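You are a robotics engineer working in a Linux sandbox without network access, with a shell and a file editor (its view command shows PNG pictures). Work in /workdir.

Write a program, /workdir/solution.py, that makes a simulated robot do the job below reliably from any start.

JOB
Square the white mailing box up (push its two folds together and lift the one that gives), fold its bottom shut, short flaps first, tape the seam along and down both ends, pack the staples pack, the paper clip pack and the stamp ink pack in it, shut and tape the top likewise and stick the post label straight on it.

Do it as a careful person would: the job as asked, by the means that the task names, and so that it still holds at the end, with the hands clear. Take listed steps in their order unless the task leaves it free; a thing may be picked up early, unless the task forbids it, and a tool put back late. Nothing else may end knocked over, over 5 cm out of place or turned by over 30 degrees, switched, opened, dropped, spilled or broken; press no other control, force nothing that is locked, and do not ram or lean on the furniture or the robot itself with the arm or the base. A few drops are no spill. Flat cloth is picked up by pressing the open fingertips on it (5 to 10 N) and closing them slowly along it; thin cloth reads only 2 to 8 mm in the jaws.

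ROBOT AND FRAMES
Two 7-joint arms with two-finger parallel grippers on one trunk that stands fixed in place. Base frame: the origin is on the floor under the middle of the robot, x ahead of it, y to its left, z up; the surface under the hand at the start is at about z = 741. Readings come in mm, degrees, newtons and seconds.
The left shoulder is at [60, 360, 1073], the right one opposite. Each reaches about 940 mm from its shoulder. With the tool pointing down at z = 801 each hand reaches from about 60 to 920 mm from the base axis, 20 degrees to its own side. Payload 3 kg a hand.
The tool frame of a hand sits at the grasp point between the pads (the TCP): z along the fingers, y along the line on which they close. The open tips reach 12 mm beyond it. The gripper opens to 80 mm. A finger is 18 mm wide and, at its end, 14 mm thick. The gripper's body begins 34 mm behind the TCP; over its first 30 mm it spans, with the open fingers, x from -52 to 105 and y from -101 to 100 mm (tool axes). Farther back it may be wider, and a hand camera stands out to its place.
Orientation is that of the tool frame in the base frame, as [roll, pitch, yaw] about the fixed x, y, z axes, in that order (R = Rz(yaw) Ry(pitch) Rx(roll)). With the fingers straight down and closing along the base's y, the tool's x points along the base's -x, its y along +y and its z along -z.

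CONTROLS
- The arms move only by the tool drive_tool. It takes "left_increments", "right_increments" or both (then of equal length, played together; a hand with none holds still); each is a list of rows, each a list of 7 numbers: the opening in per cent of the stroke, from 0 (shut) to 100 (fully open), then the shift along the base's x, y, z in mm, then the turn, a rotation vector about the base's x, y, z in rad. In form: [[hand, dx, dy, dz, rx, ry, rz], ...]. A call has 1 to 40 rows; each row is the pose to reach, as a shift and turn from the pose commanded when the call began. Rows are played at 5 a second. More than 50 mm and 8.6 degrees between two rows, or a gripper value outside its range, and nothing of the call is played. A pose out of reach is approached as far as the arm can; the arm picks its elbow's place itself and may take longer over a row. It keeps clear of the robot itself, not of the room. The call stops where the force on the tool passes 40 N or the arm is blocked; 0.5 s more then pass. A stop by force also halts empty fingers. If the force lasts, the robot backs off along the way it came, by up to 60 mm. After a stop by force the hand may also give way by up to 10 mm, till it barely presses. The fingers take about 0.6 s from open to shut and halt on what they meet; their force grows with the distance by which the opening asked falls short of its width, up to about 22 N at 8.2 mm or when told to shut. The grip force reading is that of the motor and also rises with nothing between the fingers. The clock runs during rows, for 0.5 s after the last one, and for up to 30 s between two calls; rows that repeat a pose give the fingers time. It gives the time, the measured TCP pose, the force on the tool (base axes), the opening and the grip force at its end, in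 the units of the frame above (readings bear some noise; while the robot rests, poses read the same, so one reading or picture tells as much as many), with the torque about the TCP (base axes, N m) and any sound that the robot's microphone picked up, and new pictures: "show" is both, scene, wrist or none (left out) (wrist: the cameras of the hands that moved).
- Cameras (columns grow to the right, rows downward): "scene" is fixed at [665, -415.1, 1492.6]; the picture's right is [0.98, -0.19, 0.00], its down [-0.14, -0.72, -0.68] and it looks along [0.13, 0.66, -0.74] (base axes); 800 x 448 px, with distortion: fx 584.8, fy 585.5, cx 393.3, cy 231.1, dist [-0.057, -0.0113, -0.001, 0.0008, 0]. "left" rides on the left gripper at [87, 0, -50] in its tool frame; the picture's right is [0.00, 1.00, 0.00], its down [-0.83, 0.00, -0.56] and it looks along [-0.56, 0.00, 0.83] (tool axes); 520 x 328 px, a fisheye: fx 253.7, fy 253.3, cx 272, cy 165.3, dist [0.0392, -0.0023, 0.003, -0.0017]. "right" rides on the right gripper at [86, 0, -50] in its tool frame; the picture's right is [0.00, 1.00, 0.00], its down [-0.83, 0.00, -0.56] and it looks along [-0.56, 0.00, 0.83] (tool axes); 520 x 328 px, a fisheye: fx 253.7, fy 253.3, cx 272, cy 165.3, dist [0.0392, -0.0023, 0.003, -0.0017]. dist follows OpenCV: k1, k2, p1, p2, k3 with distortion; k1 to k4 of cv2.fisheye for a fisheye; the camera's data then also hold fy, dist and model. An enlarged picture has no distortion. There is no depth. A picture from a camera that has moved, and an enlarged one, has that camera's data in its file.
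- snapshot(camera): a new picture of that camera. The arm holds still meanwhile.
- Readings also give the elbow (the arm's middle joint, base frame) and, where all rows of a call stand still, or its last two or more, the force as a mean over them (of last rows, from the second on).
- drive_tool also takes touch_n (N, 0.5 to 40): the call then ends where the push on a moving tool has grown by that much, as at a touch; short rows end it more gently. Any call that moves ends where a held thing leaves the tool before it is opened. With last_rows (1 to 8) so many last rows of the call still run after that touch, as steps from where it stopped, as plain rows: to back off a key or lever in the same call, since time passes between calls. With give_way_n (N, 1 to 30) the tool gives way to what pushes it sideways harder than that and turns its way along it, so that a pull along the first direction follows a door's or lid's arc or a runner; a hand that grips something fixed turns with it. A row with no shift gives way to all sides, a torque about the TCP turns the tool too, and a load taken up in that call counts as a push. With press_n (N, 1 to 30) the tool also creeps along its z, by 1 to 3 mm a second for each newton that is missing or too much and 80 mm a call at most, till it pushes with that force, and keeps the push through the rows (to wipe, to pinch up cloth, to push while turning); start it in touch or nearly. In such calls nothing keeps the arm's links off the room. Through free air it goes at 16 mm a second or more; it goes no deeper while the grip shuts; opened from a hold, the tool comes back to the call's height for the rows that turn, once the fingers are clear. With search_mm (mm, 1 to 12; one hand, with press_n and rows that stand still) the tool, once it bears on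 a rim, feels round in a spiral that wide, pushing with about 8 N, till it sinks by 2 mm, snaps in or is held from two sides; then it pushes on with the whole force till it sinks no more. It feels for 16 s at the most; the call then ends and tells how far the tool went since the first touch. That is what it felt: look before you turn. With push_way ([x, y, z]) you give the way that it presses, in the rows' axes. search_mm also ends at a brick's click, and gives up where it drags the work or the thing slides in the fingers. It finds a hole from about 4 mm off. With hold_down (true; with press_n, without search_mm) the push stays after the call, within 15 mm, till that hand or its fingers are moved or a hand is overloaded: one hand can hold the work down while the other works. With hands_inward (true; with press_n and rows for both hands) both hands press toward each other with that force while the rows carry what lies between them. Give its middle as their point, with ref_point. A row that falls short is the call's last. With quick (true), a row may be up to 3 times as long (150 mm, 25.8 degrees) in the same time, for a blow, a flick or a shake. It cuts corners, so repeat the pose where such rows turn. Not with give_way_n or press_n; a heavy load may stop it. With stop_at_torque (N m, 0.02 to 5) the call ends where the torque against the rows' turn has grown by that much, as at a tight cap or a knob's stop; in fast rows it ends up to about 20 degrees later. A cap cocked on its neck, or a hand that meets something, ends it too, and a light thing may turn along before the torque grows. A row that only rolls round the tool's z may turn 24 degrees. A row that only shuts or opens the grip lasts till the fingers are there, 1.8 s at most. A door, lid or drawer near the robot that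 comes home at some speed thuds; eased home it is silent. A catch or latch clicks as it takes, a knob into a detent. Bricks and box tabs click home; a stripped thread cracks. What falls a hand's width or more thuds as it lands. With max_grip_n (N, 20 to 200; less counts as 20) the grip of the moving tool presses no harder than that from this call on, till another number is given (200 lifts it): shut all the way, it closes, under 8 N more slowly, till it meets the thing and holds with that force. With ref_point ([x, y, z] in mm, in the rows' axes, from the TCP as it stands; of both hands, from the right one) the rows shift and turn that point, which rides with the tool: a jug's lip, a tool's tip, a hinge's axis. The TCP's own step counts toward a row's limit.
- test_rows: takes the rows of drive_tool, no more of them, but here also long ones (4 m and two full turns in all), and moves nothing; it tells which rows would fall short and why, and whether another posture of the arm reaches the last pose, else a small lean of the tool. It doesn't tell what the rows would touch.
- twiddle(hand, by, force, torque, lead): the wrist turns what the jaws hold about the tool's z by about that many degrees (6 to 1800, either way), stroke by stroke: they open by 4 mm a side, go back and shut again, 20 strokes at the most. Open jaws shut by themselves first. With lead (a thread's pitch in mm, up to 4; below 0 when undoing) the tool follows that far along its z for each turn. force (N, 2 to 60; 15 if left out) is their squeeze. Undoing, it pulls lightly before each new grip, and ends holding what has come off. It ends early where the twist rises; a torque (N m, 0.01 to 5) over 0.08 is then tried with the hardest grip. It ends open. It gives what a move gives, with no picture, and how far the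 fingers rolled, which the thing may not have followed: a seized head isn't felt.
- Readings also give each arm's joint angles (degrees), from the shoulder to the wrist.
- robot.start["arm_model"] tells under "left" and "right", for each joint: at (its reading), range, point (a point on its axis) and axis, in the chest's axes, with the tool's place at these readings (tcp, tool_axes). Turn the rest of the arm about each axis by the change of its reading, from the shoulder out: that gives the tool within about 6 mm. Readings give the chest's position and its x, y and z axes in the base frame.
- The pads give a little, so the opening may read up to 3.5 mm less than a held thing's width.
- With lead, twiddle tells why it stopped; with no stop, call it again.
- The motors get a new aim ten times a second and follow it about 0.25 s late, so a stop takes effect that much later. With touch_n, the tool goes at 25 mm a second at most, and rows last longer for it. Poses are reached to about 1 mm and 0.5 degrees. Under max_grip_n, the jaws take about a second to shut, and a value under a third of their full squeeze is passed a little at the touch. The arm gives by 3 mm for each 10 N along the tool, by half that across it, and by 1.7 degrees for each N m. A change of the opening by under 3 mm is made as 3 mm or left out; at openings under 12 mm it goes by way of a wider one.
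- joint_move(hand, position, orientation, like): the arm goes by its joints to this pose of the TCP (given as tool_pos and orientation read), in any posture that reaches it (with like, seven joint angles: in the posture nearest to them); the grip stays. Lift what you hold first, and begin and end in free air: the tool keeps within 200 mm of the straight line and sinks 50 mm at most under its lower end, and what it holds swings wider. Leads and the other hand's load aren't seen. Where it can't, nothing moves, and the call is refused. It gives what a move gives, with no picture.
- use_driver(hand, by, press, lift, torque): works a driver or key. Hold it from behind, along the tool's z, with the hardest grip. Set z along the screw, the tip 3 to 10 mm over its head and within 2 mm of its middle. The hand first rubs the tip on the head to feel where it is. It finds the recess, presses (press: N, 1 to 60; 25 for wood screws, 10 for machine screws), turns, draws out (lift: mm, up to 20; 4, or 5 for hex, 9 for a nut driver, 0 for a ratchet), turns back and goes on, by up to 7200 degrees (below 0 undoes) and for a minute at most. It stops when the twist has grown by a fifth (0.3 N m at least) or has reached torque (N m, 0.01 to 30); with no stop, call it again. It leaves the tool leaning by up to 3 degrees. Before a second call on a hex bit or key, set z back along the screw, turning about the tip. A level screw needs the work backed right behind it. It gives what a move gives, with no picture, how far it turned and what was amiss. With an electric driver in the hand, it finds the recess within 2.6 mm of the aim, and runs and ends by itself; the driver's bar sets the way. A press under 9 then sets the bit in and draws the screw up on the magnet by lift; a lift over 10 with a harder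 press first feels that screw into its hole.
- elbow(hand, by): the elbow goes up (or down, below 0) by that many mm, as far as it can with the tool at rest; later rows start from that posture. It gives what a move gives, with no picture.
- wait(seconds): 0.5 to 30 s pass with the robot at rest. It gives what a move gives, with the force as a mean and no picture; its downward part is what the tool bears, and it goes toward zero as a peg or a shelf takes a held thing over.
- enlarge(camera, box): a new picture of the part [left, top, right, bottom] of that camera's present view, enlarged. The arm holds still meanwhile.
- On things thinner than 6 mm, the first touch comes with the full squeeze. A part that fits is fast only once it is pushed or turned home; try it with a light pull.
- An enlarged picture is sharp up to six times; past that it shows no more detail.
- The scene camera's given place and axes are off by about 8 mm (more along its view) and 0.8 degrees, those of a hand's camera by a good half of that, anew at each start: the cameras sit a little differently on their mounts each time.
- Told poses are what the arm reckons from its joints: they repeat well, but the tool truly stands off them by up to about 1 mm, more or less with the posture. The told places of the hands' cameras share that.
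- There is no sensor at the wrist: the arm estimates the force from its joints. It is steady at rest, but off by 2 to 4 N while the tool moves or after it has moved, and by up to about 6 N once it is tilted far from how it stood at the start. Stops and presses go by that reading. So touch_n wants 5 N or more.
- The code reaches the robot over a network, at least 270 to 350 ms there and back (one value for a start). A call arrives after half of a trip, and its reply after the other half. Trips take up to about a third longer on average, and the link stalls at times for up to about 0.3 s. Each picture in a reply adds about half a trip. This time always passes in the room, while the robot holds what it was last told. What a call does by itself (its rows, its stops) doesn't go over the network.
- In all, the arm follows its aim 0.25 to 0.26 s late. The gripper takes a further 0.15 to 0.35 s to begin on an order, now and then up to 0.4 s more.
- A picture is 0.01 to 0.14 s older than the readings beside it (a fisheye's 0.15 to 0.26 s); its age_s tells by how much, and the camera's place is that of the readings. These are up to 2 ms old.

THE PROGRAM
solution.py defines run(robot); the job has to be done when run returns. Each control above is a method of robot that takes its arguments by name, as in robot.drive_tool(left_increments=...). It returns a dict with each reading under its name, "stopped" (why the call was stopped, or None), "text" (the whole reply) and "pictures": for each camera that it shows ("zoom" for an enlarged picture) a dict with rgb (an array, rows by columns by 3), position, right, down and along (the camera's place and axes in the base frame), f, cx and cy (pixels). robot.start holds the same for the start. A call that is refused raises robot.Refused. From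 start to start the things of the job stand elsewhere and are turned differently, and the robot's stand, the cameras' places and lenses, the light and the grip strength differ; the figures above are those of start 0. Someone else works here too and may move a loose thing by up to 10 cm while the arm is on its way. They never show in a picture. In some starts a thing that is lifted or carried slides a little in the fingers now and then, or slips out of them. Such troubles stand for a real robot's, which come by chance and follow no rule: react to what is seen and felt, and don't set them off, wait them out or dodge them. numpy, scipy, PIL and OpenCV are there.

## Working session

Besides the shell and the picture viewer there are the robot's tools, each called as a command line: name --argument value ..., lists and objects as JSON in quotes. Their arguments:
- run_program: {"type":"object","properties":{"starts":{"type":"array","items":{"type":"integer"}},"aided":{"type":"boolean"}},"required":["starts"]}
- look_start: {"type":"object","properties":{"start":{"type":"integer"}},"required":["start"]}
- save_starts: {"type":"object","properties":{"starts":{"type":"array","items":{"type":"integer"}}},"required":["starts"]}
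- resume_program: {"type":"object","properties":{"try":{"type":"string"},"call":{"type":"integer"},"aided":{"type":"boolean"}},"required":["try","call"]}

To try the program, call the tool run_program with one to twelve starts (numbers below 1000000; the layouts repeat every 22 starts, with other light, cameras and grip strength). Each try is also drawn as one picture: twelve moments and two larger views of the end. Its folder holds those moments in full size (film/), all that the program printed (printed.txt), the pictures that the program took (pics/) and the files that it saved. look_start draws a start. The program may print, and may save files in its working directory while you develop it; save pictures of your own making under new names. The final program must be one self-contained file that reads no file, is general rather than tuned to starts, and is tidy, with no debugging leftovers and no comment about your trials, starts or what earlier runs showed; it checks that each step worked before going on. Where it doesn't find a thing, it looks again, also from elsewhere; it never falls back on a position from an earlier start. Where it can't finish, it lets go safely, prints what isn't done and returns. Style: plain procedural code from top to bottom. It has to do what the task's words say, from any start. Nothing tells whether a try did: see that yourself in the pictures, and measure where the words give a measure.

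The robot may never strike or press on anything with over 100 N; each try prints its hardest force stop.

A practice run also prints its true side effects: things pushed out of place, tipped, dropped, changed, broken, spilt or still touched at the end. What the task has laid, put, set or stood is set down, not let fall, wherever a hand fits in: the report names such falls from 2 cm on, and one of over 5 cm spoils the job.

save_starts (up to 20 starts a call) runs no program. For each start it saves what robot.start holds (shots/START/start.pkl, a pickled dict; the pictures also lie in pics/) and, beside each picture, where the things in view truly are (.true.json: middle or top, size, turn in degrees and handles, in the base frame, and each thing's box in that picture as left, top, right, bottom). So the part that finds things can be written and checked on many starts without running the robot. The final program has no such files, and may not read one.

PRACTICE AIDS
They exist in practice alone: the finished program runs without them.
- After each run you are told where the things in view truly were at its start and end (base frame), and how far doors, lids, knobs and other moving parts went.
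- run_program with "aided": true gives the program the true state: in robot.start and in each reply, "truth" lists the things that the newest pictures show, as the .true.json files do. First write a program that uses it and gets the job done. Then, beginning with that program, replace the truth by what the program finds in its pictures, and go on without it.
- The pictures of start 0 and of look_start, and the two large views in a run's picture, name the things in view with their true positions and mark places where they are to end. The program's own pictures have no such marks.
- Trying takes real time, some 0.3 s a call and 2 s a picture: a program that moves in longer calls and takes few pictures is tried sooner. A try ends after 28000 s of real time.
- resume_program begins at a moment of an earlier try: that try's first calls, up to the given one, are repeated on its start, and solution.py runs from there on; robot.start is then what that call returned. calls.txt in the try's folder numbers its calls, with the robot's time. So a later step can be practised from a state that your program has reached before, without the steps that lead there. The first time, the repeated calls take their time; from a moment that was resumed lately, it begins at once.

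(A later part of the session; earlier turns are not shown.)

```bash
cd /workdir && sed -n 1,330p p/7job.py
```

```text
def view(hand, point, azimuth, far, slope, other_idle=True):
    """Bring a hand's camera to look at a point from that far and about that steeply, if the arm reaches there."""
    sight, poses = unit((-.56, 0, .83)), []
    for roll, less in product((0, -35, 35, -70, 70), (0, 6, 12)):
        R = rot(Z, azimuth) @ rot(Y, slope - less - 56) @ tool(0 * Z, -Z, -X)[:3, :3] @ rot(sight, roll)
        poses.append(frame(point - R @ (far * sight + (87, 0, -50)), R))
    room = postures(hand, [np.eye(4)], poses, solids(), 16)[1].max(1)
    room = np.minimum(room, hand_clearance([np.eye(4)], 80, poses, solids()) / 3)
    best = poses[np.argmax(np.minimum(room, 8))]
    if reaches(hand, [best]):
        grip(hand, 80)
        travel(hand, [best], other_idle)


def nearest_first(hands, point):
    return sorted(hands, key=lambda hand: np.linalg.norm(S["aim"][hand][:2, 3] - point[:2]))


def look_at(name, hands=HANDS):
    """Find a thing with the free hands' cameras; failing that, look from elsewhere and all over the table."""
    hands = [hand for hand in hands if hand not in S["held"]]
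    for swing, farther in ((0, 0), (20, 80), (-10, 0), (35, 40)):
        before, middle = S["at"][name], middle_of(name)
        for i, hand in enumerate(nearest_first(hands, middle)):
            if name == "box":
                view(hand, middle, heading(middle) + (swing - 62) * SIDE[hand], 400 + farther, 52, i == 0)
            else:
                view(hand, middle, heading(middle - 360 * SIDE[hand] * Y) + swing * SIDE[hand], 300 + farther, 56)
        pics = pictures(hands)
        if not locate(name, pics):
            locate(name, pics + (look_over_table(0) if swing < 0 and not S["held"] else pictures(["scene"])), all_over(name))
        elif gap(before, S["at"][name])[0] < 50:
            return pics
    raise Trouble("the %s was not found as it should be" % name)


def look_for_fallen(hand, name):
    """Find a thing that has left the jaws, from three sides or more."""
    pics = []
    for swing, far in ((-20, 400), (25, 400), (0, 300), (45, 330), (-40, 330), (10, 460)):
        middle = middle_of(name)
        with suppress(Trouble):
            view(hand, middle, heading(middle - 360 * SIDE[hand] * Y) + swing * SIDE[hand], far, 60)
            pics += pictures([hand])
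            match, F = search_fallen(name, pics[-3:]) if len(pics) > 1 else (0, None)
            fallen(name, pics[-3:], match, F)  # DEV
            if match > ENOUGH / 2:
                put(name, F)
            if match > ENOUGH and len(pics) > 2:
                return F
    put(name, shifted(S["at"][name], (at(S["at"]["table"], (200, -700, 30)) - middle_of(name)) / 3))
    raise Trouble("the %s was not found again" % name)


def expect(F=None, **form):
    """See that the box has become so, at a new place if one is given; if not, it is taken to be as it was."""
    place, old = S["at"]["box"], dict(S["form"])
    reform(F, **form)
    try:
        pics = look_at("box")
    except Trouble:
        reform(place, **old)
        raise
    if F is not None:
        S["homes"]["box"] = S["at"]["box"]
    return pics


def approach(name, ways, openings, base=lambda F: F, keep_off=()):
    """Bring the hands to the beginning of their ways at a thing, and see that it is still there; gives the ways."""
    confirmed = False
    for attempt in range(4):
        before = S["at"][name]
        for i, hand in enumerate(nearest_first(ways, before[:3, 3])):
            grip(hand, openings[hand] if isinstance(openings, dict) else openings)
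            travel(hand, placed(base(before), ways)[hand], i == 0, [(base(before) @ T, half) for T, half in keep_off])
        if still_there(name, list(ways)) or confirmed:
            return placed(base(S["at"][name]), ways)
        look_at(name, HANDS if name == "box" else list(ways))
        confirmed = gap(before, S["at"][name])[0] < 5
        check(name != "box" or close(before, S["at"][name], 20, 5), "the box has been moved")
        for hand in set(HANDS) - set(ways) - set(S["held"]):
            park(hand)
    raise Trouble("the %s does not stay in its place" % name)


def look_over_table(swing):
    """Pictures of both ends of the table and of its middle."""
    pics = []
    for hand, x, y in (("left", 250, -520), ("left", 280, -280), ("right", 250, -680), ("right", 180, -980))[not swing::1 + (not swing)]:
        point = at(S["at"]["table"], (x, y, 30))
        view(hand, point, heading(point - 360 * SIDE[hand] * Y) + swing * SIDE[hand], 350, 56)
        pics += pictures([hand])
    return pics + pictures(["scene"])


def find_all(names, pics, enough=ENOUGH):
    """Search the table for things, in these pictures and then in others; gives the names of those not found."""
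    for swing in (20, -10, None):
        names = [name for name in names if not locate(name, pics, all_over(name), enough)]
        if not names or swing is None:
            return names
        pics = look_over_table(swing)


def feel_table():
    """The table's height, felt at a free spot."""
    down, table = tool(12 * Z, -Z, -X), S["at"]["table"]
    spots = [table @ frame((x, y, 0)) for x in (60, 100) for y in range(-420, -200, 30)]
    clear = hand_clearance([down], 30, spots, solids("table", "room"))
    T = spots[np.argmax(np.minimum(clear, 45))] @ down
    grip("left", 30)
    travel("left", [shifted(T, 130 * Z), T], True)
    go("left", shifted(T, 25 * Z), step=20)
    height = touch_down("left", 50)[2, 3] - 12.3
    go("left", shifted(T, 130 * Z))
    return height


def survey():
    """Find the table and the flat box, set the cameras right on the box, then find the other things."""
    S.update(at={}, solids={}, form=dict(stance="lying", shear=2, upper=[0, 0, 0, 0], lower=0, taped=False))
    S["mount"] = {camera: np.zeros(6) for camera in (*HANDS, "scene")}
    for attempt in range(3):
        first = pictures(S["mount"])
        S["white"] = {pic["name"]: guess_white(pic) for pic in first}
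        if find_table(first, TABLE_HEIGHT):
            break
        move({hand: [shifted(S["aim"][hand], (-30, 0, 50))] for hand in HANDS})
    check("table" in S["at"], "the table was not found")
    locate("leaflet", first, all_over("leaflet"))
    check(not find_all(["box"], first, 0.6 * ENOUGH), "the flat box was not found")
    for hand, side in SIDE.items():
        own_half = at(S["at"]["box"], (100 * side - 75) * Y)
        check(np.linalg.norm(own_half[:2] - (60, 360 * side)) < 940, "the box lies beyond the %s arm's reach" % hand)
    middle, pics = at(S["at"]["box"], -75 * Y), []
    for hand in HANDS[::-1]:
        park(HANDS[hand == "left"])
        for azimuth, far, slope in ((-85, 320, 68), (20, 330, 50), (-30, 270, 50)):
            view(hand, middle + 40 * SIDE[hand] * Y, heading(middle) + azimuth * SIDE[hand], far, slope)
            pics += pictures([hand])
    pics += look_over_table(0)
    check(locate("box", pics[:6], enough=0.4 * ENOUGH) and calibrate(pics + first[-1:], 10), "the box does not lie still")
    find_table(first + pics, S["at"]["box"][2, 3])
    find_all(["leaflet", "board"], first + pics)
    missing = find_all(["tape gun", "label feeder"], pics[6:]) or find_all(PACKS, pics[6:])
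    check(not missing, "not found: " + ", ".join(missing))
    up = feel_table() - S["at"]["table"][2, 3]
    for name, F in S["at"].items():
        put(name, shifted(F, up * Z))
    calibrate(pics + first[-1:], 0.1)
    find_table(first + pics, S["at"]["table"][2, 3])
    put("box", shifted(S["at"]["box"], (S["at"]["table"] - S["at"]["box"])[2, 3] * Z))
    surveyed(first + pics)  # DEV
    expect(S["at"]["box"])


def best_place(ways, turns, radius, near, depths=(80, 100, 120, 140), more=(), free=None, local=()):
    """The place on the table, facing away from the robot by about one of the turns, where the hands best do these ways."""
    table, things = S["at"]["table"], solids("box", "wings", "table")
    ahead = at(inv(table), (640, 0, 0))[1]
    spots = [at(table, (x, ahead + y, 0)) for x in depths for y in range(-150, 301, 30)]
    places = np.array([frame(p, rot(Z, heading(p) + turn)) for p in spots for turn in turns] + list(more))
    for finer in range(3):
        clear = np.min([hand_clearance(way, opening, places, things) for hand, way, opening in ways], 0)
        clear = np.minimum(clear, [free(F) for F in places] if free else distance(places[:, :3, 3], things) - radius)
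        depth = at(inv(table), places[:, :3, 3])[:, 0]
        worth = 2 * np.minimum(clear, 8) + 0.3 * np.minimum(clear, 25) + 0.1 * np.minimum(depth, 115)
        worth += [4 * (max(gap(F, near)) < 1) - gap(F, near)[0] / 100 for F in places]
        room = np.full(len(places), 25.0)
        likely = np.argsort(np.abs(places[:, 1, 3]) / 20 + places[:, 0, 3] / 20 - worth)[:90]
        for hand, way, opening in ways:
            rooms = postures(hand, way[::2] + way[-1:], places[likely], solids("box", "wings"), 14, local)[1]
            room[likely] = np.minimum(room[likely], rooms.max(1))
            total = worth + room + 3 * np.minimum(room - 10, 0)
            likely = likely[np.argsort(-total[likely], kind="stable")[:max(25, len(likely) * 3 // 4)]]
        best = places[likely[0]]
        log("place", at(inv(table), best[:3, 3]), heading(best[:3, 0]).round(), "room %.0f clear %.0f" % (room[likely[0]], clear[likely[0]]))  # DEV
        if room[likely[0]] > 10 and clear[likely[0]] > 5:
            break
        places = np.array([shifted(F, table[:3, :3] @ (x, y, 0)) @ frame(R=rot(Z, turn)) for F in places[likely[:4]]
                           for x, y, turn in product((0, 10), (-14, -7, 0, 7, 14), (-4, 0, 4))])
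    return best


def both(ways, opening, F=np.eye(4)):
    return [(hand, way, opening) for hand, way in placed(F, ways).items()]


def plan_slide(start):
    """A small step that frees the flat box from its neighbours, and a place beyond where both hands have room at its folds."""
    def low_edges(blocks):
        P = marked(outline(blocks, 6), blocks)[0]
        return P[P[:, 2] < start[2, 3] + 25]

    def margin(places, most):
        """The least room round the box at these places; the gun, which turns at the lightest touch, counts thrice."""
        flat = [block(np.eye(4), (-126, -261, -99), (126, 110, 99))]
        room = [distance(at_each(np.linalg.inv(places), P), flat).min() for P in (gun, others)]
        return min(room[0], room[1] + 8, most) + 2 * min(0, room[0] - 6)

    def effort(step):
        return sum(gap(step, np.eye(4))) / 20 + abs(at(step, handle) - handle)[0] / 5

    def on_way(step, F, most):
        return margin([between(start @ step, F, t) for t in np.linspace(0, 1, 12)], most)

    def free(F):
        return margin([F], 25) + 3 * (max(on_way(step, F, 5) for step in steps) - 5)

    gun, others = low_edges(S["solids"]["tape gun"]), low_edges(solids("box", "wings", "table", "room", "tape gun"))
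    handle = at(inv(start) @ S["at"]["tape gun"], (-290, 33, 0))
    lines = [[frame(y * Y, rot(Z, turn)) for y in range(-60, 61, 5)] for turn in (-6, -3, 0, 3, 6)]
    steps = [max(line, key=lambda step: margin([start @ step], most) - effort(step)) for line in lines for most in (7, 16)]
    work = both(squaring_ways(27), 40) + both(opening_ways(), 50) + both(rolling_ways(113, 95, 125.5, -45), 60)
    goal = best_place(work, (-20, -10, 0, 10), 0, start, (85, 105, 125, 150), [start], free)
    aside = max(steps, key=lambda step: on_way(step, goal, 12) - effort(step))  # DEV
    log("aside", aside[:2, 3], heading(aside[:3, 0]).round(), np.array([[distance(P, [block(F, (-126, -261, -99), (126, 110, 99))]).min() for F in [start] + [between(start @ aside, goal, t) for t in (0, .1, .2, .4, .6, .8, 1)]] for P in (gun, others)]).round().astype(int).tolist())  # DEV
    return max(steps, key=lambda step: on_way(step, goal, 12) - effort(step)), goal


def slide_flat_box():
    start = S["at"]["box"]
    aside, goal = plan_slide(start)
    if max(gap(start, goal)) > 1:
        approach("box", sliding_ways(aside, inv(start) @ goal), 60)
        ways = placed(S["at"]["box"], sliding_ways(aside, inv(S["at"]["box"]) @ goal))
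        move(part(ways, 1, 2))
        for hand, way in ways.items():
            up = touch_down(hand, 30)[2, 3] - way[2][2, 3] - 3
            ways[hand] = [shifted(T, up * Z) for T in way]
        move(part(ways, 2, -1), step=12, turn=3)
        move(part(ways, -1), step=15)
        expect(goal)
        check(close(goal, S["at"]["box"], 25, 8), "the box did not slide to its place")


def lift_fold():
    if S["form"]["shear"] > 15:
        return
    for attempt in range(2):
        look_at("tape gun", ["right"])
        if hand_clearance(opening_ways()["right"], 50, [S["at"]["box"]], S["solids"]["tape gun"])[0] > 2:
            break
        slide_flat_box()
    ways = approach("box", opening_ways(), 50)
    move({hand: [shifted(ways[hand][1], 18 * Z)] for hand in HANDS}, step=5, touch_n=10)
    felt = [touch_down(hand, 36)[2, 3] - 12 - S["at"]["table"][2, 3] for hand in HANDS]
    log("felt", felt)  # DEV
    check(max(felt) < 4, "a finger did not come down to the table")
    ways = {hand: [shifted(T, up * Z) for T in ways[hand]] for hand, up in zip(HANDS, felt)}
    move(part(ways, 1, 11), step=5)
    move(part(ways, 11), step=12)
    expect(shear=27)
    check(S["form"]["shear"] > 15, "the fold did not stay up")


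def square_box():
    if S["form"]["shear"] > 80:
        return
    ways = approach("box", squaring_ways(S["form"]["shear"]), {"left": 50, "right": 40})
    move(part(ways, 1, 2), step=20)
    raising = {"left": ways["left"][2:-2], "right": ways["right"][2:-10]}
    nearly_upright = max(1, len(raising["left"]) - 3)
    move(part(raising, 0, nearly_upright), step=6)
    try:
        move(part(raising, nearly_upright), step=3)
    except Trouble:  # the fold may jerk at the jaws as it comes upright
        move(part(raising, -2), step=3)
    st("square")  # DEV
    go("left", *ways["left"][-2:])
    go("right", *ways["right"][-10:-5], step=6)
    st("over")  # DEV
    wait(3 if S["form"]["shear"] < 60 else 20)
    go("right", *ways["right"][-5:], step=6)
    expect(shear=90)
    check(S["form"]["shear"] > 80, "the box does not stay square")


def roll(half, before, after, first, base, goal, turn=90):
    """Tip the box away from the robot between both hands, carrying the clamp's foot to the goal."""
    approach("box", rolling_ways(half, before, after, first, inv(base(S["at"]["box"])) @ goal, turn), 60, base)
    F = base(S["at"]["box"])
    ways = placed(F, rolling_ways(half, before, after, first, inv(F) @ goal, turn))
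    move(part(ways, 1, 2), step=20)
    move(part(ways, 2, 3), step=5)
    move(part(ways, 3, -2), step=15)
    move(part(ways, -2, -1), step=5)
    move(part(ways, -1))


def carry_box(goal):
    """Carry the square box to the goal between both hands."""
    turn, stance = 90 * (abs(unit(goal[:2, 3]) @ goal[:2, 0]) < 0.8), S["form"]["stance"]
    height = {"lying": 95, "standing": 126, "on end": 114, "upright": 75}[stance]
    roll(113 if turn or stance == "lying" else 78.5, height, height, 0, lambda F: facing(F, turn), facing(goal, turn), 0)
    expect(goal)


def bring_box_back():
    """If the box has got out of its place and that is free, slide or carry it there again."""
    home, shear = S["homes"]["box"], S["form"]["shear"]
    taken = distance(home[:3, 3] + 30 * Z, S["solids"].get("tape gun", [])) < 115
    if taken or any(close(home, S["at"]["box"] @ frame(R=rot(Z, turn)), 20, 5) for turn in (0, 180)):
        return
    S["homes"]["box"] = S["at"]["box"]
    if holds("right", "tape gun"):
        put_gun_back()
    if shear < 5:
        slide_flat_box()
    elif shear > 80 and not S["held"]:
        carry_box(home)


def turn_box(goal, rim, sides):
    """Pinch the flap of one of those sides and drag the box round to the goal, which may be met either way round."""
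    def way(start, hold, end):
        drag = [between(start, end, t) @ hold[-1] for t in np.linspace(0.1, 1, 10)]
        return [start @ T for T in hold] + drag + [shifted(drag[-1], 55 * Z)]

    start = S["at"]["box"]
    holds = [hold for side in sides for hold in flap_holds(rim, side, S["form"]["upper"][side])]
    ends = [end for end in (goal, goal @ frame(R=rot(Z, 180))) if gap(start, end)[1] < 135]
    choices = [(hand, hold, end) for hand in HANDS for hold in holds for end in ends]
    rooms = []
    for hand, hold, end in choices:
        parked = block(frame(R=rot(Z, heading(start[:3, 3]))) @ frame((0, -SIDE[hand] * 400, start[2, 3])), (0, -170, 250), (500, 170, 900))
        room = postures(hand, way(start, hold, end), [np.eye(4)], solids("box", "wings") + [parked], 20)[1].max()
```

```bash
cd /workdir && sed -n 330,640p p/7job.py
```

```text
        room = postures(hand, way(start, hold, end), [np.eye(4)], solids("box", "wings") + [parked], 20)[1].max()
        rooms.append(min(room, 30) - gap(start, end)[1] / 10)
    hand, hold, end = choices[np.argmax(rooms)]
    log("turn", hand, np.array(rooms))  # DEV
    park(HANDS[hand == "left"])
    approach("box", {hand: [inv(start) @ T for T in way(start, hold, end)]}, 50)
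    poses = way(S["at"]["box"], hold, end)
    go(hand, *poses[:2], step=15)
    check(grip(hand, 0) > 0.8, "the jaws missed the flap")
    go(hand, *poses[2:-1], step=15, turn=5)
    grip(hand, 40)
    go(hand, poses[-1])
    expect(end, long=0.75 * np.mean(S["form"]["upper"][::2]))
    check(close(end, S["at"]["box"], 25, 8), "the box did not turn to its place")


def taping_place(top):
    work = [("right", [T @ GUN_HOLD for leg in taping_way(top) for T in leg], 22), ("left", holding_way(top), 60)]
    if top > STANDING:
        work += both(long_flap_ways(STANDING, 0), 70) + both(rolling_ways(78.5, 126, 114, -45), 60)
        work += both(rolling_ways(78.5, 114, 75, -60), 60)
    else:
        work += both(long_flap_ways(UPRIGHT, -65), 70) + both(labelling_ways(top), 50)
    return best_place(work, (-20, -10, 0, 10), 135, S["at"]["box"])


def stand_box_up():
    work = both(short_flap_ways(STANDING, 155), 80) + both(rolling_ways(113, 95, 125.5, -45), 60, frame(18 * X))
    goal = best_place(work, (-20, -10, 0, 10), 135, S["at"]["box"])
    middle = frame(-HALF_W * cos(S["form"]["shear"]) * Y)
    roll(113, 95, 125.5, -45, lambda F: F @ middle, goal @ frame(18 * X))
    expect(goal @ frame(R=rot(Z, 90)), stance="standing", shear=90)


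def fold_short_flaps(rim):
    ways = short_flap_ways(rim, 155)
    if not all(reaches(hand, way) for hand, way in placed(facing(S["at"]["box"], 90), ways).items()):
        turn_box(best_place(both(ways, 80), (-30, -20, -10, 0), 135, S["at"]["box"]) @ frame(R=rot(Z, 90)), rim, (1, 3))
    ways = approach("box", ways, 80, lambda F: facing(F, 90))
    move(part(ways, 1, 2), step=15)
    move(part(ways, 2, -4), step=6)
    wait(12)
    move(part(ways, -4, -1), step=8)
    move(part(ways, -1))
    expect(short=92)
    check(min(S["form"]["upper"][1::2]) > 82, "a short flap springs up too far")


def fold_long_flaps(rim):
    ways = approach("box", long_flap_ways(rim, min(S["form"]["upper"][::2])), 70, facing)
    move(part(ways, 1, 2), step=15)
    move(part(ways, 2, -4), step=6)
    wait(30)
    move(part(ways, -4), step=10)
    expect(long=50)
    check(min(S["form"]["upper"][::2]) > 38, "a long flap springs up too far")


def room_for(hand, name, way, opening):
    """The room that an arm and its hand have on a way to a thing."""
    return min(posture(hand, way)[1], 5 + hand_clearance(way, opening, [np.eye(4)], solids(name, "table", "board"))[0])


def tip_over(hand, name, F, half, height):
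    """Lay down a thing that stands on the frame's origin, best along its x, or else the other way, if the hand reaches it."""
    ways, rooms = [], []
    for back, turn, lean in product((0, 180), range(0, 360, 90), (0, 25)):
        G = F @ frame(R=rot(Z, back))
        ways.append([turned(G @ T, np.cross(F[:3, 3], Z), lean, at(G @ T, 12 * Z)) for T in tipping_way(half, height, turn)])
        landing = at(G, (half + 0.7 * height, 0, 10))
        free = min(distance(landing, solids(name, "table", "board")) - height / 2, at(inv(S["at"]["table"]), landing)[0])
        rooms.append(min(free / 3, room_for(hand, name, ways[-1], 0), 15) - back / 60 - lean / 10)
    if not reaches(hand, ways[np.argmax(rooms)]):
        return False
    way = approach(name, {hand: [inv(S["at"][name]) @ T for T in ways[np.argmax(rooms)]]}, 80)[hand]
    log("tip", np.round(rooms))  # DEV
    grip(hand, 0)
    go(hand, *way[:2], step=15)
    go(hand, *way[2:], step=5)
    return True


def plan_drag():
    """The hand, its pose on the fallen gun's roll or handle, and the clear shift that bring the gun nearest to its place."""
    def remote(G):
        return gap(G @ GUN_HOLD, S["homes"]["tape gun"] @ GUN_HOLD)[0]

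    def gain(spot, shift):
        places = np.array([trailed(F, spot, t * shift) for t in np.linspace(0, 1, 7)])
        clear = np.array([distance(at_each(places, rim), [thing]).min(1) for thing in solids("tape gun", "table", "board")])
        return remote(F) - remote(places[-1]) + 6 * min(0, np.min(clear.min(1) - np.minimum(clear[:, 0], 12)))

    F, own, plans = S["at"]["tape gun"], [b for b, colour in looks("tape gun")], []
    rim = marked(outline(own, 25), own)[0]
    points = [(-270, 33, 0), ROLL] + [ROLL + rot(Z, a) @ X * 43 for a in range(0, 360, 45)]
    tips = [frame(R=rot(Z, toward) @ rot(Y, 180 - lean) @ rot(Z, spin)) @ frame(-12 * Z)
            for toward, lean, spin in product(range(-90, 91, 30), (10, 28, 44, 58), range(90, 271, 45))]
    for point, far in product(points, (60, 120, 200)):
        plumb = at(F, point) + np.outer(range(110), Z)
        spot = plumb[distance(at(inv(F), plumb), own) < 0][-1]
        shift = max((rot(Z, a) @ X * far for a in range(90, 290, 10)), key=lambda shift: gain(spot, shift))
        poses = np.array([[shifted(T, spot + t * shift) for t in (0, 0.5, 1)] for T in tips])
        over_gun = np.min(distance(at_each(inv(F) @ poses[:, 0], HAND_BALLS[:, :3]), own) - HAND_BALLS[:, 3], 1)
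        clear = hand_clearance([np.eye(4)], 0, poses.reshape(-1, 4, 4), solids("tape gun")).reshape(-1, 3).min(1)
        poses, won = poses[(clear > 6) & (over_gun > 0)], gain(spot, shift)
        for hand in HANDS if len(poses) and won > 10 else ():
            room = postures(hand, [np.eye(4)], poses[:, ::2].reshape(-1, 4, 4), solids(), 6)[1].max(1).reshape(-1, 2).min(1)
            best = np.argmax(np.minimum(room, 8) - 5 * poses[:, 0, 2, 2])
            if room[best] > 0:
                plans.append((won + 10 * min(room[best], 5), hand, poses[best, 0], shift))
    log("drag", sorted([(round(w), h[0], round(heading(s)), round(np.linalg.norm(s))) for w, h, T, s in plans])[::-1][:4])  # DEV
    return max(plans, key=lambda plan: plan[0], default=())[1:]


def drag_gun_nearer():
    """Drag the gun, which lies too far off to be grasped, under the shut fingers; if the box is in the way, set that aside."""
    plan, home = plan_drag(), S["homes"]["box"]
    if not plan and gap(home, S["at"]["box"])[0] < 50:
        carry_box(shifted(home, -150 * S["at"]["table"][:3, 1]))
        plan, S["homes"]["box"] = plan_drag(), home
    check(plan, "the tape gun lies beyond both arms' reach")
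    hand, on, shift = plan
    park(HANDS[hand == "left"])
    way = [shifted(on, d) for d in (70 * Z, 25 * Z, 0, shift, shift + 70 * Z)]
    grip(hand, 0)
    travel(hand, way)
    go(hand, way[1], step=15)
    on = shifted(touch_down(hand, 50), -5 * Z)
    st("on gun", [hand])  # DEV
    go(hand, on, step=3)
    st("pressed", [hand])  # DEV
    go(hand, shifted(on, shift), step=8)
    st("dragged", [hand])  # DEV
    go(hand, way[-1], step=15)
    put("tape gun", trailed(S["at"]["tape gun"], at(on, 12 * Z), shift))


def swing_gun_home():
    """If the hand reaches its handle's end, take the gun lightly there, so that it hangs, and lay it at its place right side up."""
    def worth(camera, lean, roll):
        return min(room_for("right", "tape gun", swinging_way(F, camera, lean, roll), 45), 15) - abs(lean) / 10 - abs(roll) / 2

    F, home = S["at"]["tape gun"], S["homes"]["tape gun"]
    choice = max(product((1, -1), (0, -20, 20, 40), (0, -12, 12)), key=lambda choice: worth(*choice))
    log("swing", choice, worth(*choice))  # DEV
    if room_for("right", "tape gun", swinging_way(F, *choice), 45) < -2:
        return False
    way = approach("tape gun", {"right": [inv(F) @ T for T in swinging_way(F, *choice)]}, 45)["right"]
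    ease("right", *way[:2])
    check(abs(grip("right", 18) - 23) < 3.5, "the jaws missed the gun's handle")
    take("right", "tape gun", tool((-278, 33, 0), X, choice[0] * Z))
    go("right", *way[2:], shifted(way[-1], 90 * Z), step=12)
    way = swinging_way(home, choice[0], steepest=84)[::-1]
    above = shifted(way[0], 40 * Z)
    travel("right", [turned(above, np.cross(Z, home[:3, 0]), 30, above[:3, 3]), above] + way)
    go("right", above, turn=3)
    longer = max(0, touch_down("right", 80)[2, 3] - way[0][2, 3])
    st("hung %.1f" % (measured("right")[2, 3] - home[2, 3] + 29), ["right"])  # DEV
    go("right", *[shifted(T, longer * cos(12 * i) * Z) for i, T in enumerate(way[:-1])], step=8)
    release("right", 45)
    put("tape gun", home)
    go("right", way[-1])
    return True


def gun_way():
    return [shifted(GUN_HOLD, 100 * Z)] + [T @ GUN_HOLD for T in raising_way()]


def find_gun():
    """Find the gun; if it has fallen, see that it lies flat where the hand can raise it."""
    F = np.eye(4)
    for attempt in range(7 * ("tape gun" in S["homes"])):
        before, F = F, look_for_fallen("right", "tape gun")
        table = S["at"]["table"][2, 3]
        flat = frame((*F[:2, 3], table + 29), level(F)[:3, :3])
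        if close(F, flat, 8, 6) and room_for("right", "tape gun", [flat @ T for T in gun_way()], 60) > 5:
            put("tape gun", flat)
            break
        check(attempt < 6 and not close(before, F, 15, 10), "the tape gun does not lie flat within reach")
        if abs(F[2, 2]) < 0.5:
            done = tip_over("right", "tape gun", frame((*at(F, ROLL)[:2], table), rot(Z, heading(-F[:3, 2]))), 25, 88)
        else:
            done = swing_gun_home()
        if not done:
            drag_gun_nearer()
    look_at("tape gun", ["right"])


def fetch_gun():
    way = approach("tape gun", {"right": gun_way()}, 60)["right"]
    ease("right", *way[:2])
    check(abs(grip("right", 0) - 22) < 3, "the jaws missed the gun's handle")
    S["homes"].setdefault("tape gun", S["at"]["tape gun"])
    take("right", "tape gun", GUN_HOLD)
    go("right", *way[2:], step=15, turn=4)


def put_gun_back():
    home = S["homes"]["tape gun"]
    if not holds("right", "tape gun"):
        find_gun()
        if close(home, S["at"]["tape gun"], 30, 12):
            return
        fetch_gun()
    way = [home @ T @ S["held"]["right"][1] for T in raising_way()[::-1]]
    travel("right", way)
    go("right", *way, step=12, turn=4)
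    release("right", 60)
    go("right", shifted(way[-1], 100 * Z))


def run_tape(top):
    """Run the gun up the far end, along the seam and down the near end, while the left hand holds the flaps down."""
    def legs():
        return [[F @ T @ S["held"]["right"][1] for T in leg] for leg in taping_way(top)]

    def roller():
        return inv(F) @ measured("right") @ inv(S["held"]["right"][1])

    def has_sunk(mm):
        """Take note that the roller hangs that much lower than reckoned: the gun may slide in the jaws."""
        take("right", "tape gun", inv(F @ shifted(roller(), -mm * Z)) @ measured("right"))

    def sticks(heard, dabs):
        """Whether the tape is heard to unroll, if need be after dabbing it on the end wall."""
        for dab in dabs:
            if "rip" not in heard:
                heard = go("right", *[shifted(S["aim"]["right"], k * dab * F[:3, 0]) for k in (1, -1, -1, 0)], step=2 * dab)
                gs(F)  # DEV
        return "rip" in heard

    F = facing(S["at"]["box"])
    travel("right", sum(legs(), []), True)
    view("left", at(F, (HALF_L + 25, 0, top + 110)), heading(F[:3, 0]) - 15, 330, 32, False)
    take("right", "tape gun", seen_hold("right", "left"))
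    if not close(GUN_HOLD, S["held"]["right"][1], 14, 12):
        put_gun_back()
        raise Trouble("the tape gun has slid in the jaws")
    gun_room = block(frame(top * Z), (55, -25, 100), (190, 25, 310))
    pressing = approach("box", {"left": holding_way(top)}, 60, facing, [gun_room])["left"]
    go("left", *pressing[:2], step=15)
    go("left", pressing[2], step=6)
    F = facing(S["at"]["box"])
    travel("right", sum(legs(), []))
    go("right", *legs()[0][:-1], step=15)
    heard = go("right", legs()[0][-1], step=3)
    gs(F)  # DEV
    F = F @ frame(np.clip(roller()[0, 3] - HALF_L - 15, -2, 4) * X)
    check(sticks(heard, (4, 8, 12, 16, 20)), "the tape did not take hold")
    heard = go("right", *legs()[1][:3], step=6)
    gs(F)  # DEV
    if "rip" not in heard:
        sticks(go("right", legs()[1][1], step=6), (4, 8, 12))
    for i in range(3, 7):
        for attempt in range(5):
            go("right", *legs()[1][i - bool(attempt):i + 1], step=6)
            gs(F)  # DEV
            if roller()[0, 3] < taping_way(top)[1][i][0, 3] + 2.5:
                break
            has_sunk(5)
        check(width("right") < 24, "the gun's roller is caught")
    for attempt in range(4):
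        above = roller()[2, 3] - top - 12.4
        if abs(above) > 1.5:
            has_sunk(above)
            go("right", legs()[1][-2], step=3)
            gs(F)  # DEV
    first, second, cut, away = legs()[1:]
    go("right", first[-1], step=6)
    gs(F)  # DEV
    go("left", pressing[3], step=8)
    grip("left", 80)
    go("left", *pressing[4:7])
    go("left", pressing[7], step=5)
    for T in second:
        go("right", T, step=6, turn=3)
        gs(F)  # DEV
    for T in cut:
        heard = go("right", T, turn=2)
        gs(F)  # DEV
        if "snap" in heard:
            break
    go("right", *away, step=10)
    go("left", pressing[6], pressing[5], step=10)


def tape_seam(top):
    while not holds("right", "tape gun"):
        find_gun()
        fetch_gun()
        if gap(S["homes"]["box"], S["at"]["box"])[0] > 50:
            bring_box_back()
    run_tape(top)
    reform(long=90, short=90)
    carry_out("put the tape gun back", put_gun_back)
    check(not holds("right", "tape gun"), "the tape gun is still in the hand")
    del S["homes"]["tape gun"]
    pics = expect(long=90, short=90, taped=True)
    F = facing(S["at"]["box"])
    shares = [coloured(pics, at(F, list(product(range(-104, 105, 8), (-8, 8), [top + 2]))), "tape")]
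    for hand, (end, azimuth) in zip(HANDS if F[1, 3] > 0 else HANDS[::-1], ((1, -115), (-1, -30))):
        tab = at(F, list(product([end * (HALF_L + 4)], (-8, 8), top - np.arange(14, 43, 4))))
        view(hand, tab[0], heading(F[:3, 0]) + azimuth * SIDE[hand], 320, 44)
        pics += pictures([hand])
        shares.append(coloured(pics[-1:], tab, "tape"))
    log("tape", np.round(shares, 2), loud=not min(shares) > .9); record("tape", "box", pics)  # DEV
    if np.any(np.less(shares, (0.92, 0.7, 0.7))):
        reform(taped=False)
        raise Trouble("the tape does not lie all along the seam")
```

```bash
cd /workdir && sed -n 640,882p p/7job.py
```

```text
def turn_box_over():
    if S["form"]["stance"] == "standing":
        goal = facing(S["at"]["box"]) @ frame(23 * X)
        roll(78.5, 126, 114, -45, facing, goal)
        expect(goal, short=0, long=0, stance="on end", shear=180 - S["form"]["shear"], lower=90, taped=False)
    goal = S["at"]["box"] @ frame(-23 * X)
    roll(78.5, 114, 75, -60, lambda F: F @ frame(-23 * X), goal)
    expect(goal, stance="upright")


def spread_long_flaps():
    ways = approach("box", spreading_ways(UPRIGHT, 108), 70, facing)
    move(part(ways, 1, 2), step=15)
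    move(part(ways, 2, 9), step=8)
    wait(7)
    move(part(ways, 9), step=10)
    expect(long=-65)
    check(max(S["form"]["upper"][::2]) < -50, "a long flap does not stay open")


def find_pack(name):
    """Find a pack; if it has fallen and stands on end, lay it down."""
    if name not in S["homes"]:
        return look_at(name, ["left"])
    for attempt in range(3):
        look_for_fallen("left", name)
        reframe(name, 90)
        thickness, breadth, height = S["size"][name]
        if height < 68:
            return
        tip_over("left", name, level(S["at"][name]), thickness / 2, height - 10)
    raise Trouble("the %s does not lie down" % name)


def pick_pack(name):
    """Take a pack with the left hand, from the side and with the opening that leave most room."""
    find_pack(name)
    choices, rooms = [], []
    for turn, more in product(range(0, 360, 90), (0, 5, 10, 15, 20, -8, -15)):
        reframe(name, turn)
        F, size, hold = S["at"][name], S["size"][name], pack_hold(name, more)
        if size[0] <= PACKS[name][0] and size[1] < 68:
            way = [hold @ frame(-70 * Z), hold]
            reach = posture("left", [F @ T for T in way])[1]
            for spare in (24, 16, 10):
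                choices.append((F, size, way, min(80, size[1] + spare)))
                clear = hand_clearance(way, choices[-1][3], [F], solids(name, "table", "board"))[0]
                rooms.append(min(reach, 10, 4 * reach - 6) - abs(more) / 2 + spare / 4 + min(clear, 0))
    F, size, way, opening = choices[np.argmax(rooms)]
    log("hold", np.argmax(rooms), size, np.array(rooms)[::3].round())  # DEV
    S["size"][name] = size
    put(name, F)
    above, on = approach(name, {"left": way}, opening)["left"]
    ease("left", above, on)
    S["homes"].setdefault(name, S["at"][name])
    check(abs(grip("left", size[1] - 5) - size[1]) < 3.8, "the jaws missed the " + name)
    st(name, ["left"])  # DEV
    take("left", name, way[-1])
    S["first sight"] = seen_hold("left", "left")
    go("left", shifted(on, 15 * Z), shifted(above, 20 * Z), step=15)


def set_pack_down(way):
    """Lower the left hand's pack through its poses, or till it stands on something, and let go of it."""
    name, hold = S["held"]["left"]
    way = [T @ hold for T in way]
    go("left", way[0], step=15)
    go("left", *way[1:], step=5, touch_n=10)
    st("down", ["left"])  # DEV
    top = at(measured("left") @ inv(hold), S["size"][name][2] * Z)[2] - S["at"]["table"][2, 3]
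    check(top < UPRIGHT - 8, "the %s met something on its way down" % name)
    release("left", min(80, S["size"][name][1] + 14))
    go("left", shifted(S["aim"]["left"], 30 * Z), step=8)
    go("left", way[0])


def seen_in_box(name):
    """Whether the left camera shows a pack's colour inside the box."""
    inside = at(S["at"]["box"], [(x, y, 60) for x in range(-104, 105, 8) for y in range(-68, 69, 8)])
    pics = pictures(["left"])
    share = coloured(pics, inside, looks(name)[0][1])
    log(name, "share %.3f" % share, loud=not share > .05); record("stowed", name, pics)  # DEV
    if share > 0.02:
        S["solids"].pop(name, None)
    return share > 0.02


def stow(name):
    def way(hold):
        return stowing_way(name, np.clip(np.degrees(np.arcsin(hold[0, 2])) - STOWAGE[name][2], -15, 20))

    if name in S["homes"] and not holds("left", name):
        approach("box", {"left": [stowing_way(name)[0] @ pack_hold(name)]}, 80, lambda F: facing(F, 90))
        if seen_in_box(name):
            return
    if not holds("left", name):
        pick_pack(name)
    hold = S["held"]["left"][1]
    approach("box", {"left": [T @ hold for T in way(hold)]}, S["grip"]["left"], lambda F: facing(F, 90))
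    sight = seen_hold("left", "left")
    hold, S["first sight"] = hold @ inv(S["first sight"]) @ sight, sight
    take("left", name, hold)
    set_pack_down([facing(S["at"]["box"], 90) @ T for T in way(hold)])
    check(seen_in_box(name), "the %s is not seen in the box" % name)


def peel_label():
    look_at("label feeder", ["right"])
    way = approach("label feeder", {"right": peeling_way()}, 80)["right"]
    ease("right", *way[:2])
    go("right", *way[2:], step=4)
    for opening in (80, 54, 27):
        grip("right", opening)
        go("right", way[-1] @ frame((40 - opening / 2) * Y), step=4)
    with suppress(Trouble):                       # the label may jerk at the jaws as they shut
        grip("right", 0)
    F = S["at"]["label feeder"]
    go("right", *[shifted(S["aim"]["right"], F[:3, :3] @ (-up / 3, 0, up)) for up in (18, 48, 108)], step=8)
    pics = pictures(["right"])
    record("peeled", None, pics)  # DEV
    check(not coloured(pics, at(F, list(product(range(40, 100, 4), range(-24, 25, 8), [0]))), "dark") < 0.6, "the label is still on its feeder")
    take("right", "label", np.eye(4))


def stick_label(top):
    if "label" in S["at"]:
        return
    if not holds("right", "label"):
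        park("left")
        peel_label()
    ways = approach("box", {"right": labelling_ways(top)["right"]}, 0, facing)
    go("right", *ways["right"], step=5)
    del S["held"]["right"]
    F = facing(S["at"]["box"])
    S["at"]["label"] = F @ frame((0, LABEL_SIDE, top + 1))
    pin = placed(F, labelling_ways(top))["left"]
    grip("left", 50)
    travel("left", pin)
    go("left", *pin[1:], step=6)
    grip("right", 10)
    go("right", S["aim"]["right"] @ frame(-35 * Z), step=2)
    go("right", shifted(S["aim"]["right"], F[:3, :3] @ (-15, -20, 55)))
    go("left", pin[1], pin[0], step=10)


def smooth_label(top):
    way = approach("box", {"left": smoothing_way(top)}, 0, facing)["left"]
    go("left", *way, step=5)
    pics = look_at("box")
    check(locate("label", pics, enough=0.8 * ENOUGH), "the label is not seen on the box")
    face = at(S["at"]["label"], list(product(range(-44, 45, 2), range(-10, 23, 2), [0])))
    check(np.mean([contrast(pic, face) for pic in pics]) > 0.22, "the label's print is not seen on the box")
    label = inv(facing(S["at"]["box"])) @ S["at"]["label"]
    log("label", label[:3, 3], heading(label[:3, 0]), loud=True)  # DEV
    check(abs(label[1, 0]) < sin(10), "the label is not straight")


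def turn_for_taping(rim):
    turn_box(taping_place(rim + 1.5), rim, (0, 2))


def turn_for_packing():
    work = [("left", [T @ pack_hold(name) for T in stowing_way(name)], 70) for name in PACKS] + both(short_flap_ways(UPRIGHT, 155), 80)
    ends = [block(frame(side * HALF_L * Y), (-HALF_W, -2, 0), (HALF_W, 2, UPRIGHT + FLAP - 4)) for side in (-1, 1)]
    place = best_place(work, (-45, -35, -25, -15), 135, S["at"]["box"], local=ends)
    turn_box(place @ frame(R=rot(Z, 90)), UPRIGHT, (1, 3))
    park("right")


def back_off():
    """Draw both hands away from what they touch, the right one first."""
    for hand in HANDS[::-1]:
        here = measured(hand)
        ways = [[shifted(here, far * unit(d)) for far in (25, 50, 90)] for d in (Z, Z - 2 * here[:3, 2], Z + SIDE[hand] * Y, Z + X, Z - X)]
        free = [sum(clearance(hand, solve(hand, T, joints(hand))[0], solids())[0] for T in way) for way in ways]
        with suppress(Trouble):
            if hand not in S["held"]:
                grip(hand, max(S["grip"][hand], 30))
            if clearance(hand, joints(hand), solids())[0] < 40:
                go(hand, *ways[np.argmax(free)], step=10)


def let_go():
    """Put down what the hands hold and bring them clear."""
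    back_off()
    with suppress(Trouble):
        if holds("right", "tape gun"):
            put_gun_back()
        if "left" in S["held"]:
            name, hold = S["held"]["left"]
            way = [shifted(S["homes"][name], up * Z) for up in (100, 0)]
            travel("left", [T @ hold for T in way], True)
            set_pack_down(way)
    for hand in HANDS if "table" in S["at"] else ():
        with suppress(Trouble):
            park(hand)


STEPS = [("find the things", survey), ("slide the flat box clear", slide_flat_box), ("lift its fold", lift_fold),
         ("square it up", square_box), ("stand it bottom up", stand_box_up),
         ("fold the bottom's short flaps", fold_short_flaps, STANDING), ("turn it for taping", turn_for_taping, STANDING),
         ("fold the bottom's long flaps", fold_long_flaps, STANDING), ("tape the bottom", tape_seam, STANDING + 1.5),
         ("turn it over", turn_box_over), ("spread the top's long flaps", spread_long_flaps),
         ("turn it for packing", turn_for_packing), *[("pack the " + name, stow, name) for name in PACKS],
         ("fold the top's short flaps", fold_short_flaps, UPRIGHT), ("turn it back for taping", turn_for_taping, UPRIGHT),
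         ("fold the top's long flaps", fold_long_flaps, UPRIGHT), ("tape the top", tape_seam, UPRIGHT + 1.5),
         ("stick the label on", stick_label, UPRIGHT + 1.5), ("press the label down", smooth_label, UPRIGHT + 1.5)]


def carry_out(words, step, *arguments):
    """Do a step; where it goes wrong, back off, look at the box and try again, but not after a second knock."""
    knocks = 0
    for attempt in range(5):
        try:
            if attempt:
                back_off()
            if attempt and step is not survey:
                look_at("box")
                bring_box_back()
            step(*arguments)
            return True
        except (Trouble, S["robot"].Refused) as trouble:
            print("Could not %s: %s." % (words, trouble))
            dev_fail()  # DEV
            knocks += "unseen" in str(trouble)
        if knocks > 1:
            break
    return False


def run(robot):
    begin(robot)
    for i, step in enumerate(STEPS):
        if dev_skip(i, step[0]):  # DEV
            continue  # DEV
        if not carry_out(*step):
            print("Not done:", "; ".join(step[0] for step in STEPS[i:]))
            break
    if dev_end():  # DEV
        return  # DEV
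    let_go()
```

```bash
cd /workdir && tail -3 /tmp/fg2.txt; grep -c . /tmp/fg2.txt; echo "regressions:"; grep "True False" /tmp/fg2.txt; echo "fixes:"; grep -c "False True" /tmp/fg2.txt; pgrep -af fg2
```

```text
083_start131/rec039 2 old 0.70   2  new 0.70   2 17s True True
083_start131/rec040 3 old 0.65   2  new 0.65   2 24s True True
083_start131/rec037 3 old 0.57   4  new 0.60   5 23s True True
59
regressions:
fixes:
11
```

```bash
cd /workdir && cat p/1base.py
```

```text
"""Square up a mailing box, tape its bottom, pack it, tape its top and label it.

From top to bottom: poses and moves, the arms' postures and routes, the hands' ways for each step, the things' shapes,
finding things in pictures, and the steps of the job. Lengths are in mm, angles in degrees, poses 4 x 4 matrices.
"""
from contextlib import suppress
from itertools import product

import numpy as np
import cv2
from scipy.spatial.transform import Rotation
from scipy.spatial.distance import cdist

HANDS = ("left", "right")
SIDE = {"left": 1, "right": -1}
X, Y, Z = np.eye(3)
TABLE_HEIGHT = 741                                # about; it is felt before the work begins
TIP = (9, 0, 12)                                  # the fingertips' edge on the camera's side
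HALF_L, HALF_W, HALF_H, FLAP = 110, 75.5, 50.5, 75    # the box: inside length and width, long flaps' hinges, flaps
LABEL_SIDE = 42                                   # from the seam to the label's middle
STANDING, UPRIGHT = 176.5, 102.5                  # the height of the rim: the box on its open flaps, on its shut bottom
PACKS = {"staples pack": (75, 45, 35), "paper clip pack": (48, 65, 30), "stamp ink pack": (70, 36, 36)}
STOWAGE = {                                       # in the box: the gripped end's place and foot, from it to the jaws, the hand's lean
    "staples pack": (16, 3, -9.5, 20), "paper clip pack": (21.5, 3, 11, 26), "stamp ink pack": (25, 38, -17, 20)}
COLOURS = {                                       # against white card, in logs: brightness, red to green, green to blue
    "card": ((-1.1, 1), (-.06, .05), (-.08, .08)), "paper": ((-.45, 1), (-.07, .05), (-.1, .08)),
    "dark": ((-4, -.65), (-.15, .05), (-.22, .05)), "wood": ((-1, .3), (0, .25), (.09, .32)),
    "board": ((-1.3, .2), (.095, .25), (.1, .35)), "tape": ((-2, .3), (.18, .5), (.2, 1.1)),
    "red": ((-3, .3), (.4, 3), (-.3, .28)), "yellow": ((-2, .3), (-.05, .26), (.45, 3)), "blue": ((-3, .3), (-3, -.1), (-3, -.2))}
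ENOUGH = 0.42                                     # the share of its edges by which a thing is known
S = {}                                            # all that is known of the robot and the room


class Trouble(Exception):
    """A step that cannot be done."""


def check(good, complaint):
    if not good:
        raise Trouble(complaint)


def sin(deg):
    return np.sin(np.radians(deg))


def cos(deg):
    return np.cos(np.radians(deg))


def heading(v):
    return np.degrees(np.arctan2(v[1], v[0]))


def unit(v):
    v = np.asarray(v, float)
    return v / np.linalg.norm(v)


def rot(axis, deg):
    return Rotation.from_rotvec(unit(axis) * np.radians(deg)).as_matrix()


def rotvec(R):
    return Rotation.from_matrix(R).as_rotvec()


def frame(p=(0, 0, 0), R=np.eye(3)):
    T = np.eye(4)
    T[:3, :3], T[:3, 3] = R, p
    return T


def inv(T):
    return frame(-T[:3, :3].T @ T[:3, 3], T[:3, :3].T)


def at(T, p):
    return np.asarray(p, float) @ T[:3, :3].T + T[:3, 3]


def at_each(frames, points):
    return np.asarray(points, float) @ frames[:, :3, :3].transpose(0, 2, 1) + frames[:, None, :3, 3]


def tool(p, z, x):
    """A tool pose: fingers along z, the camera's side as near to x as can be."""
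    z = unit(z)
    y = unit(np.cross(z, x))
    return frame(p, np.column_stack([np.cross(y, z), y, z]))


def shifted(T, d):
    return frame(T[:3, 3] + d, T[:3, :3])


def turned(T, axis, deg, about):
    R = rot(axis, deg)
    return frame(about + R @ (T[:3, 3] - about), R @ T[:3, :3])


def level(F):
    return frame(F[:3, 3], rot(Z, heading(F[:3, 0])))


def facing(F, turn=0):
    """The frame turned by that much about the vertical, and by half a turn more if x would point at the robot."""
    F = F @ frame(R=rot(Z, turn))
    return F @ frame(R=rot(Z, 180 * (F[:2, 0] @ F[:2, 3] < 0)))


def measured(hand):
    r = S["last"]
    return frame(r[hand + "_tool_pos"], Rotation.from_euler("xyz", r[hand + "_orientation"], degrees=True).as_matrix())


def width(hand):
    return S["last"][hand + "_gripper_width"]


def holds(hand, name):
    return S["held"].get(hand, [None])[0] == name


def note(reply):
    """Take note of the robot's readings, and feel whether the jaws still hold their loads."""
    S["last"].update(reply)
    if reply["stopped"]:
        S["aim"] = {hand: measured(hand) for hand in HANDS}
    for hand, (name, hold) in list(S["held"].items()):
        if name != "label" and (width(hand) < max(S["grip"][hand] + 0.8, 15) or "left the tool" in reply["text"]):
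            leave(hand)
            raise Trouble("the %s has slipped out of the jaws" % name)
    return reply


def begin(robot):
    S.update(robot=robot, last=dict(robot.start), model=robot.start.get("arm_model"), chest=robot.start["chest position"])
    S.update(at={}, solids={}, held={}, homes={}, size=dict(PACKS))
    S["aim"] = {h: measured(h) for h in HANDS}
    S["grip"] = {h: width(h) for h in HANDS}


def between(A, B, t):
    w = rotvec(B[:3, :3] @ A[:3, :3].T)
    return frame(A[:3, 3] + t * (B[:3, 3] - A[:3, 3]), Rotation.from_rotvec(t * w).as_matrix() @ A[:3, :3])


def gap(A, B):
    return np.linalg.norm(A[:3, 3] - B[:3, 3]), np.degrees(np.linalg.norm(rotvec(B[:3, :3] @ A[:3, :3].T)))


def close(A, B, mm, degrees):
    return np.all(np.less(gap(A, B), (mm, degrees)))


def pieces(ways, step, turn):
    """Cut ways that are played together into rows of at most that step and turn."""
    legs = max(len(w) for w in ways)
    ways = [w + w[-1:] * (legs - len(w)) for w in ways]
    rows = [[] for w in ways]
    for i in range(legs - 1):
        n = max(1, int(np.ceil(np.max([np.divide(gap(w[i], w[i + 1]), (step, turn)) for w in ways]) - 1e-6)))
        for w, row in zip(ways, rows):
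            row += [between(w[i], w[i + 1], (k + 1) / n) for k in range(n)]
    return rows


def move(ways, step=30.0, turn=6.0, **options):
    """Drive one or both hands through their lists of poses; gives the sounds heard meanwhile."""
    poses = dict(zip(ways, pieces([[S["aim"][hand]] + list(w) for hand, w in ways.items()], step, turn)))
    heard = ""
    for first in range(0, max(map(len, poses.values())), 40):
        rows = {}
        for hand in ways:
            A, part = S["aim"][hand], poses[hand][first:first + 40]
            rows[hand + "_increments"] = [np.r_[np.clip(S["grip"][hand] / 0.8, 0, 100), T[:3, 3] - A[:3, 3],
                                                rotvec(T[:3, :3] @ A[:3, :3].T)].tolist() for T in part]
        reply = S["robot"].drive_tool(**rows, **options)
        S["aim"].update({hand: poses[hand][first:first + 40][-1] for hand in ways})
        heard += str(note(reply).get("heard", ""))
        if "out of reach" in reply["text"] or "would meet" in reply["text"]:
            S["aim"].update({hand: measured(hand) for hand in ways})
            raise Trouble("a hand fell short of its way")
        if reply["stopped"]:
            check("touch_n" in options, reply["stopped"])
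            break
    return heard


def go(hand, *poses, **options):
    return move({hand: poses}, **options)


def part(ways, first, last=None):
    return {hand: way[first:last] or way[-1:] for hand, way in ways.items()}


def placed(F, ways):
    return {hand: [F @ T for T in way] for hand, way in ways.items()}


def grip(hand, mm):
    if abs(S["grip"][hand] - mm) > 1:
        S["grip"][hand] = mm
        go(hand, S["aim"][hand])
    return width(hand)


def wait(seconds):
    note(S["robot"].wait(seconds=seconds))


def ease(hand, *poses):
    """Go gently up to a loose thing, which may have been moved meanwhile."""
    go(hand, *poses, step=5, touch_n=12)
    check(not S["last"]["stopped"], "the %s hand met something on its way" % hand)


def touch_down(hand, depth):
    """Lower the hand till it touches; gives its pose there."""
    go(hand, shifted(S["aim"][hand], -depth * Z), step=2, touch_n=6)
    check(S["last"]["stopped"], "the %s hand felt nothing under it" % hand)
    return measured(hand)
```

```bash
cd /workdir && ls -d runs/* 2>/dev/null | tail -3; ls | head -80; d=$(ls -d */096_start162 2>/dev/null || find . -maxdepth 3 -name "096_start162"); echo $d; ls $d; head -5 $d/calls.txt | cut -c1-300; wc -l $d/calls.txt; grep -n -i "stop\|force" $d/calls.txt | cut -c1-200 | head -20
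```

```text
runs/102_start63
runs/103_start63
runs/104_start63
__pycache__
b.py
cal.py
cb.py
dg.py
dg2.py
dg3.py
dry.py
ends.py
ev.py
evp.py
exp
fg.py
fg2.py
final_078.py
final_084.py
final_096.py
ft.py
g63_11.pkl
gf.py
gl.py
gn.py
hh.py
ikfit.py
k1.py
k2.py
k3.py
k4.py
k5.py
lab.py
leaf.pkl
mk.sh
mksq.sh
mounts.pkl
mv.py
o2.py
off.py
p
p_065
p_073
p_074
p_075
p_078
p_082
p_083
p_096
p_truth
pics
pr.sh
proof.py
rooms.pkl
rp.py
runs
shots
solution.py
src
stands.py
start0
sub.py
t.py
t1.py
t2.py
tables.pkl
tables2.pkl
tile.py
tl.py
ts.py
ts2.py
un.py
v
x.py
runs/096_start162
calls.txt
film
film.png
pics
printed.txt
solution.py
1 0.2 s snapshot
2 0.8 s snapshot
3 1.3 s snapshot
4 6.2 s joint_move
5 7.3 s drive_tool
681 runs/096_start162/calls.txt
```

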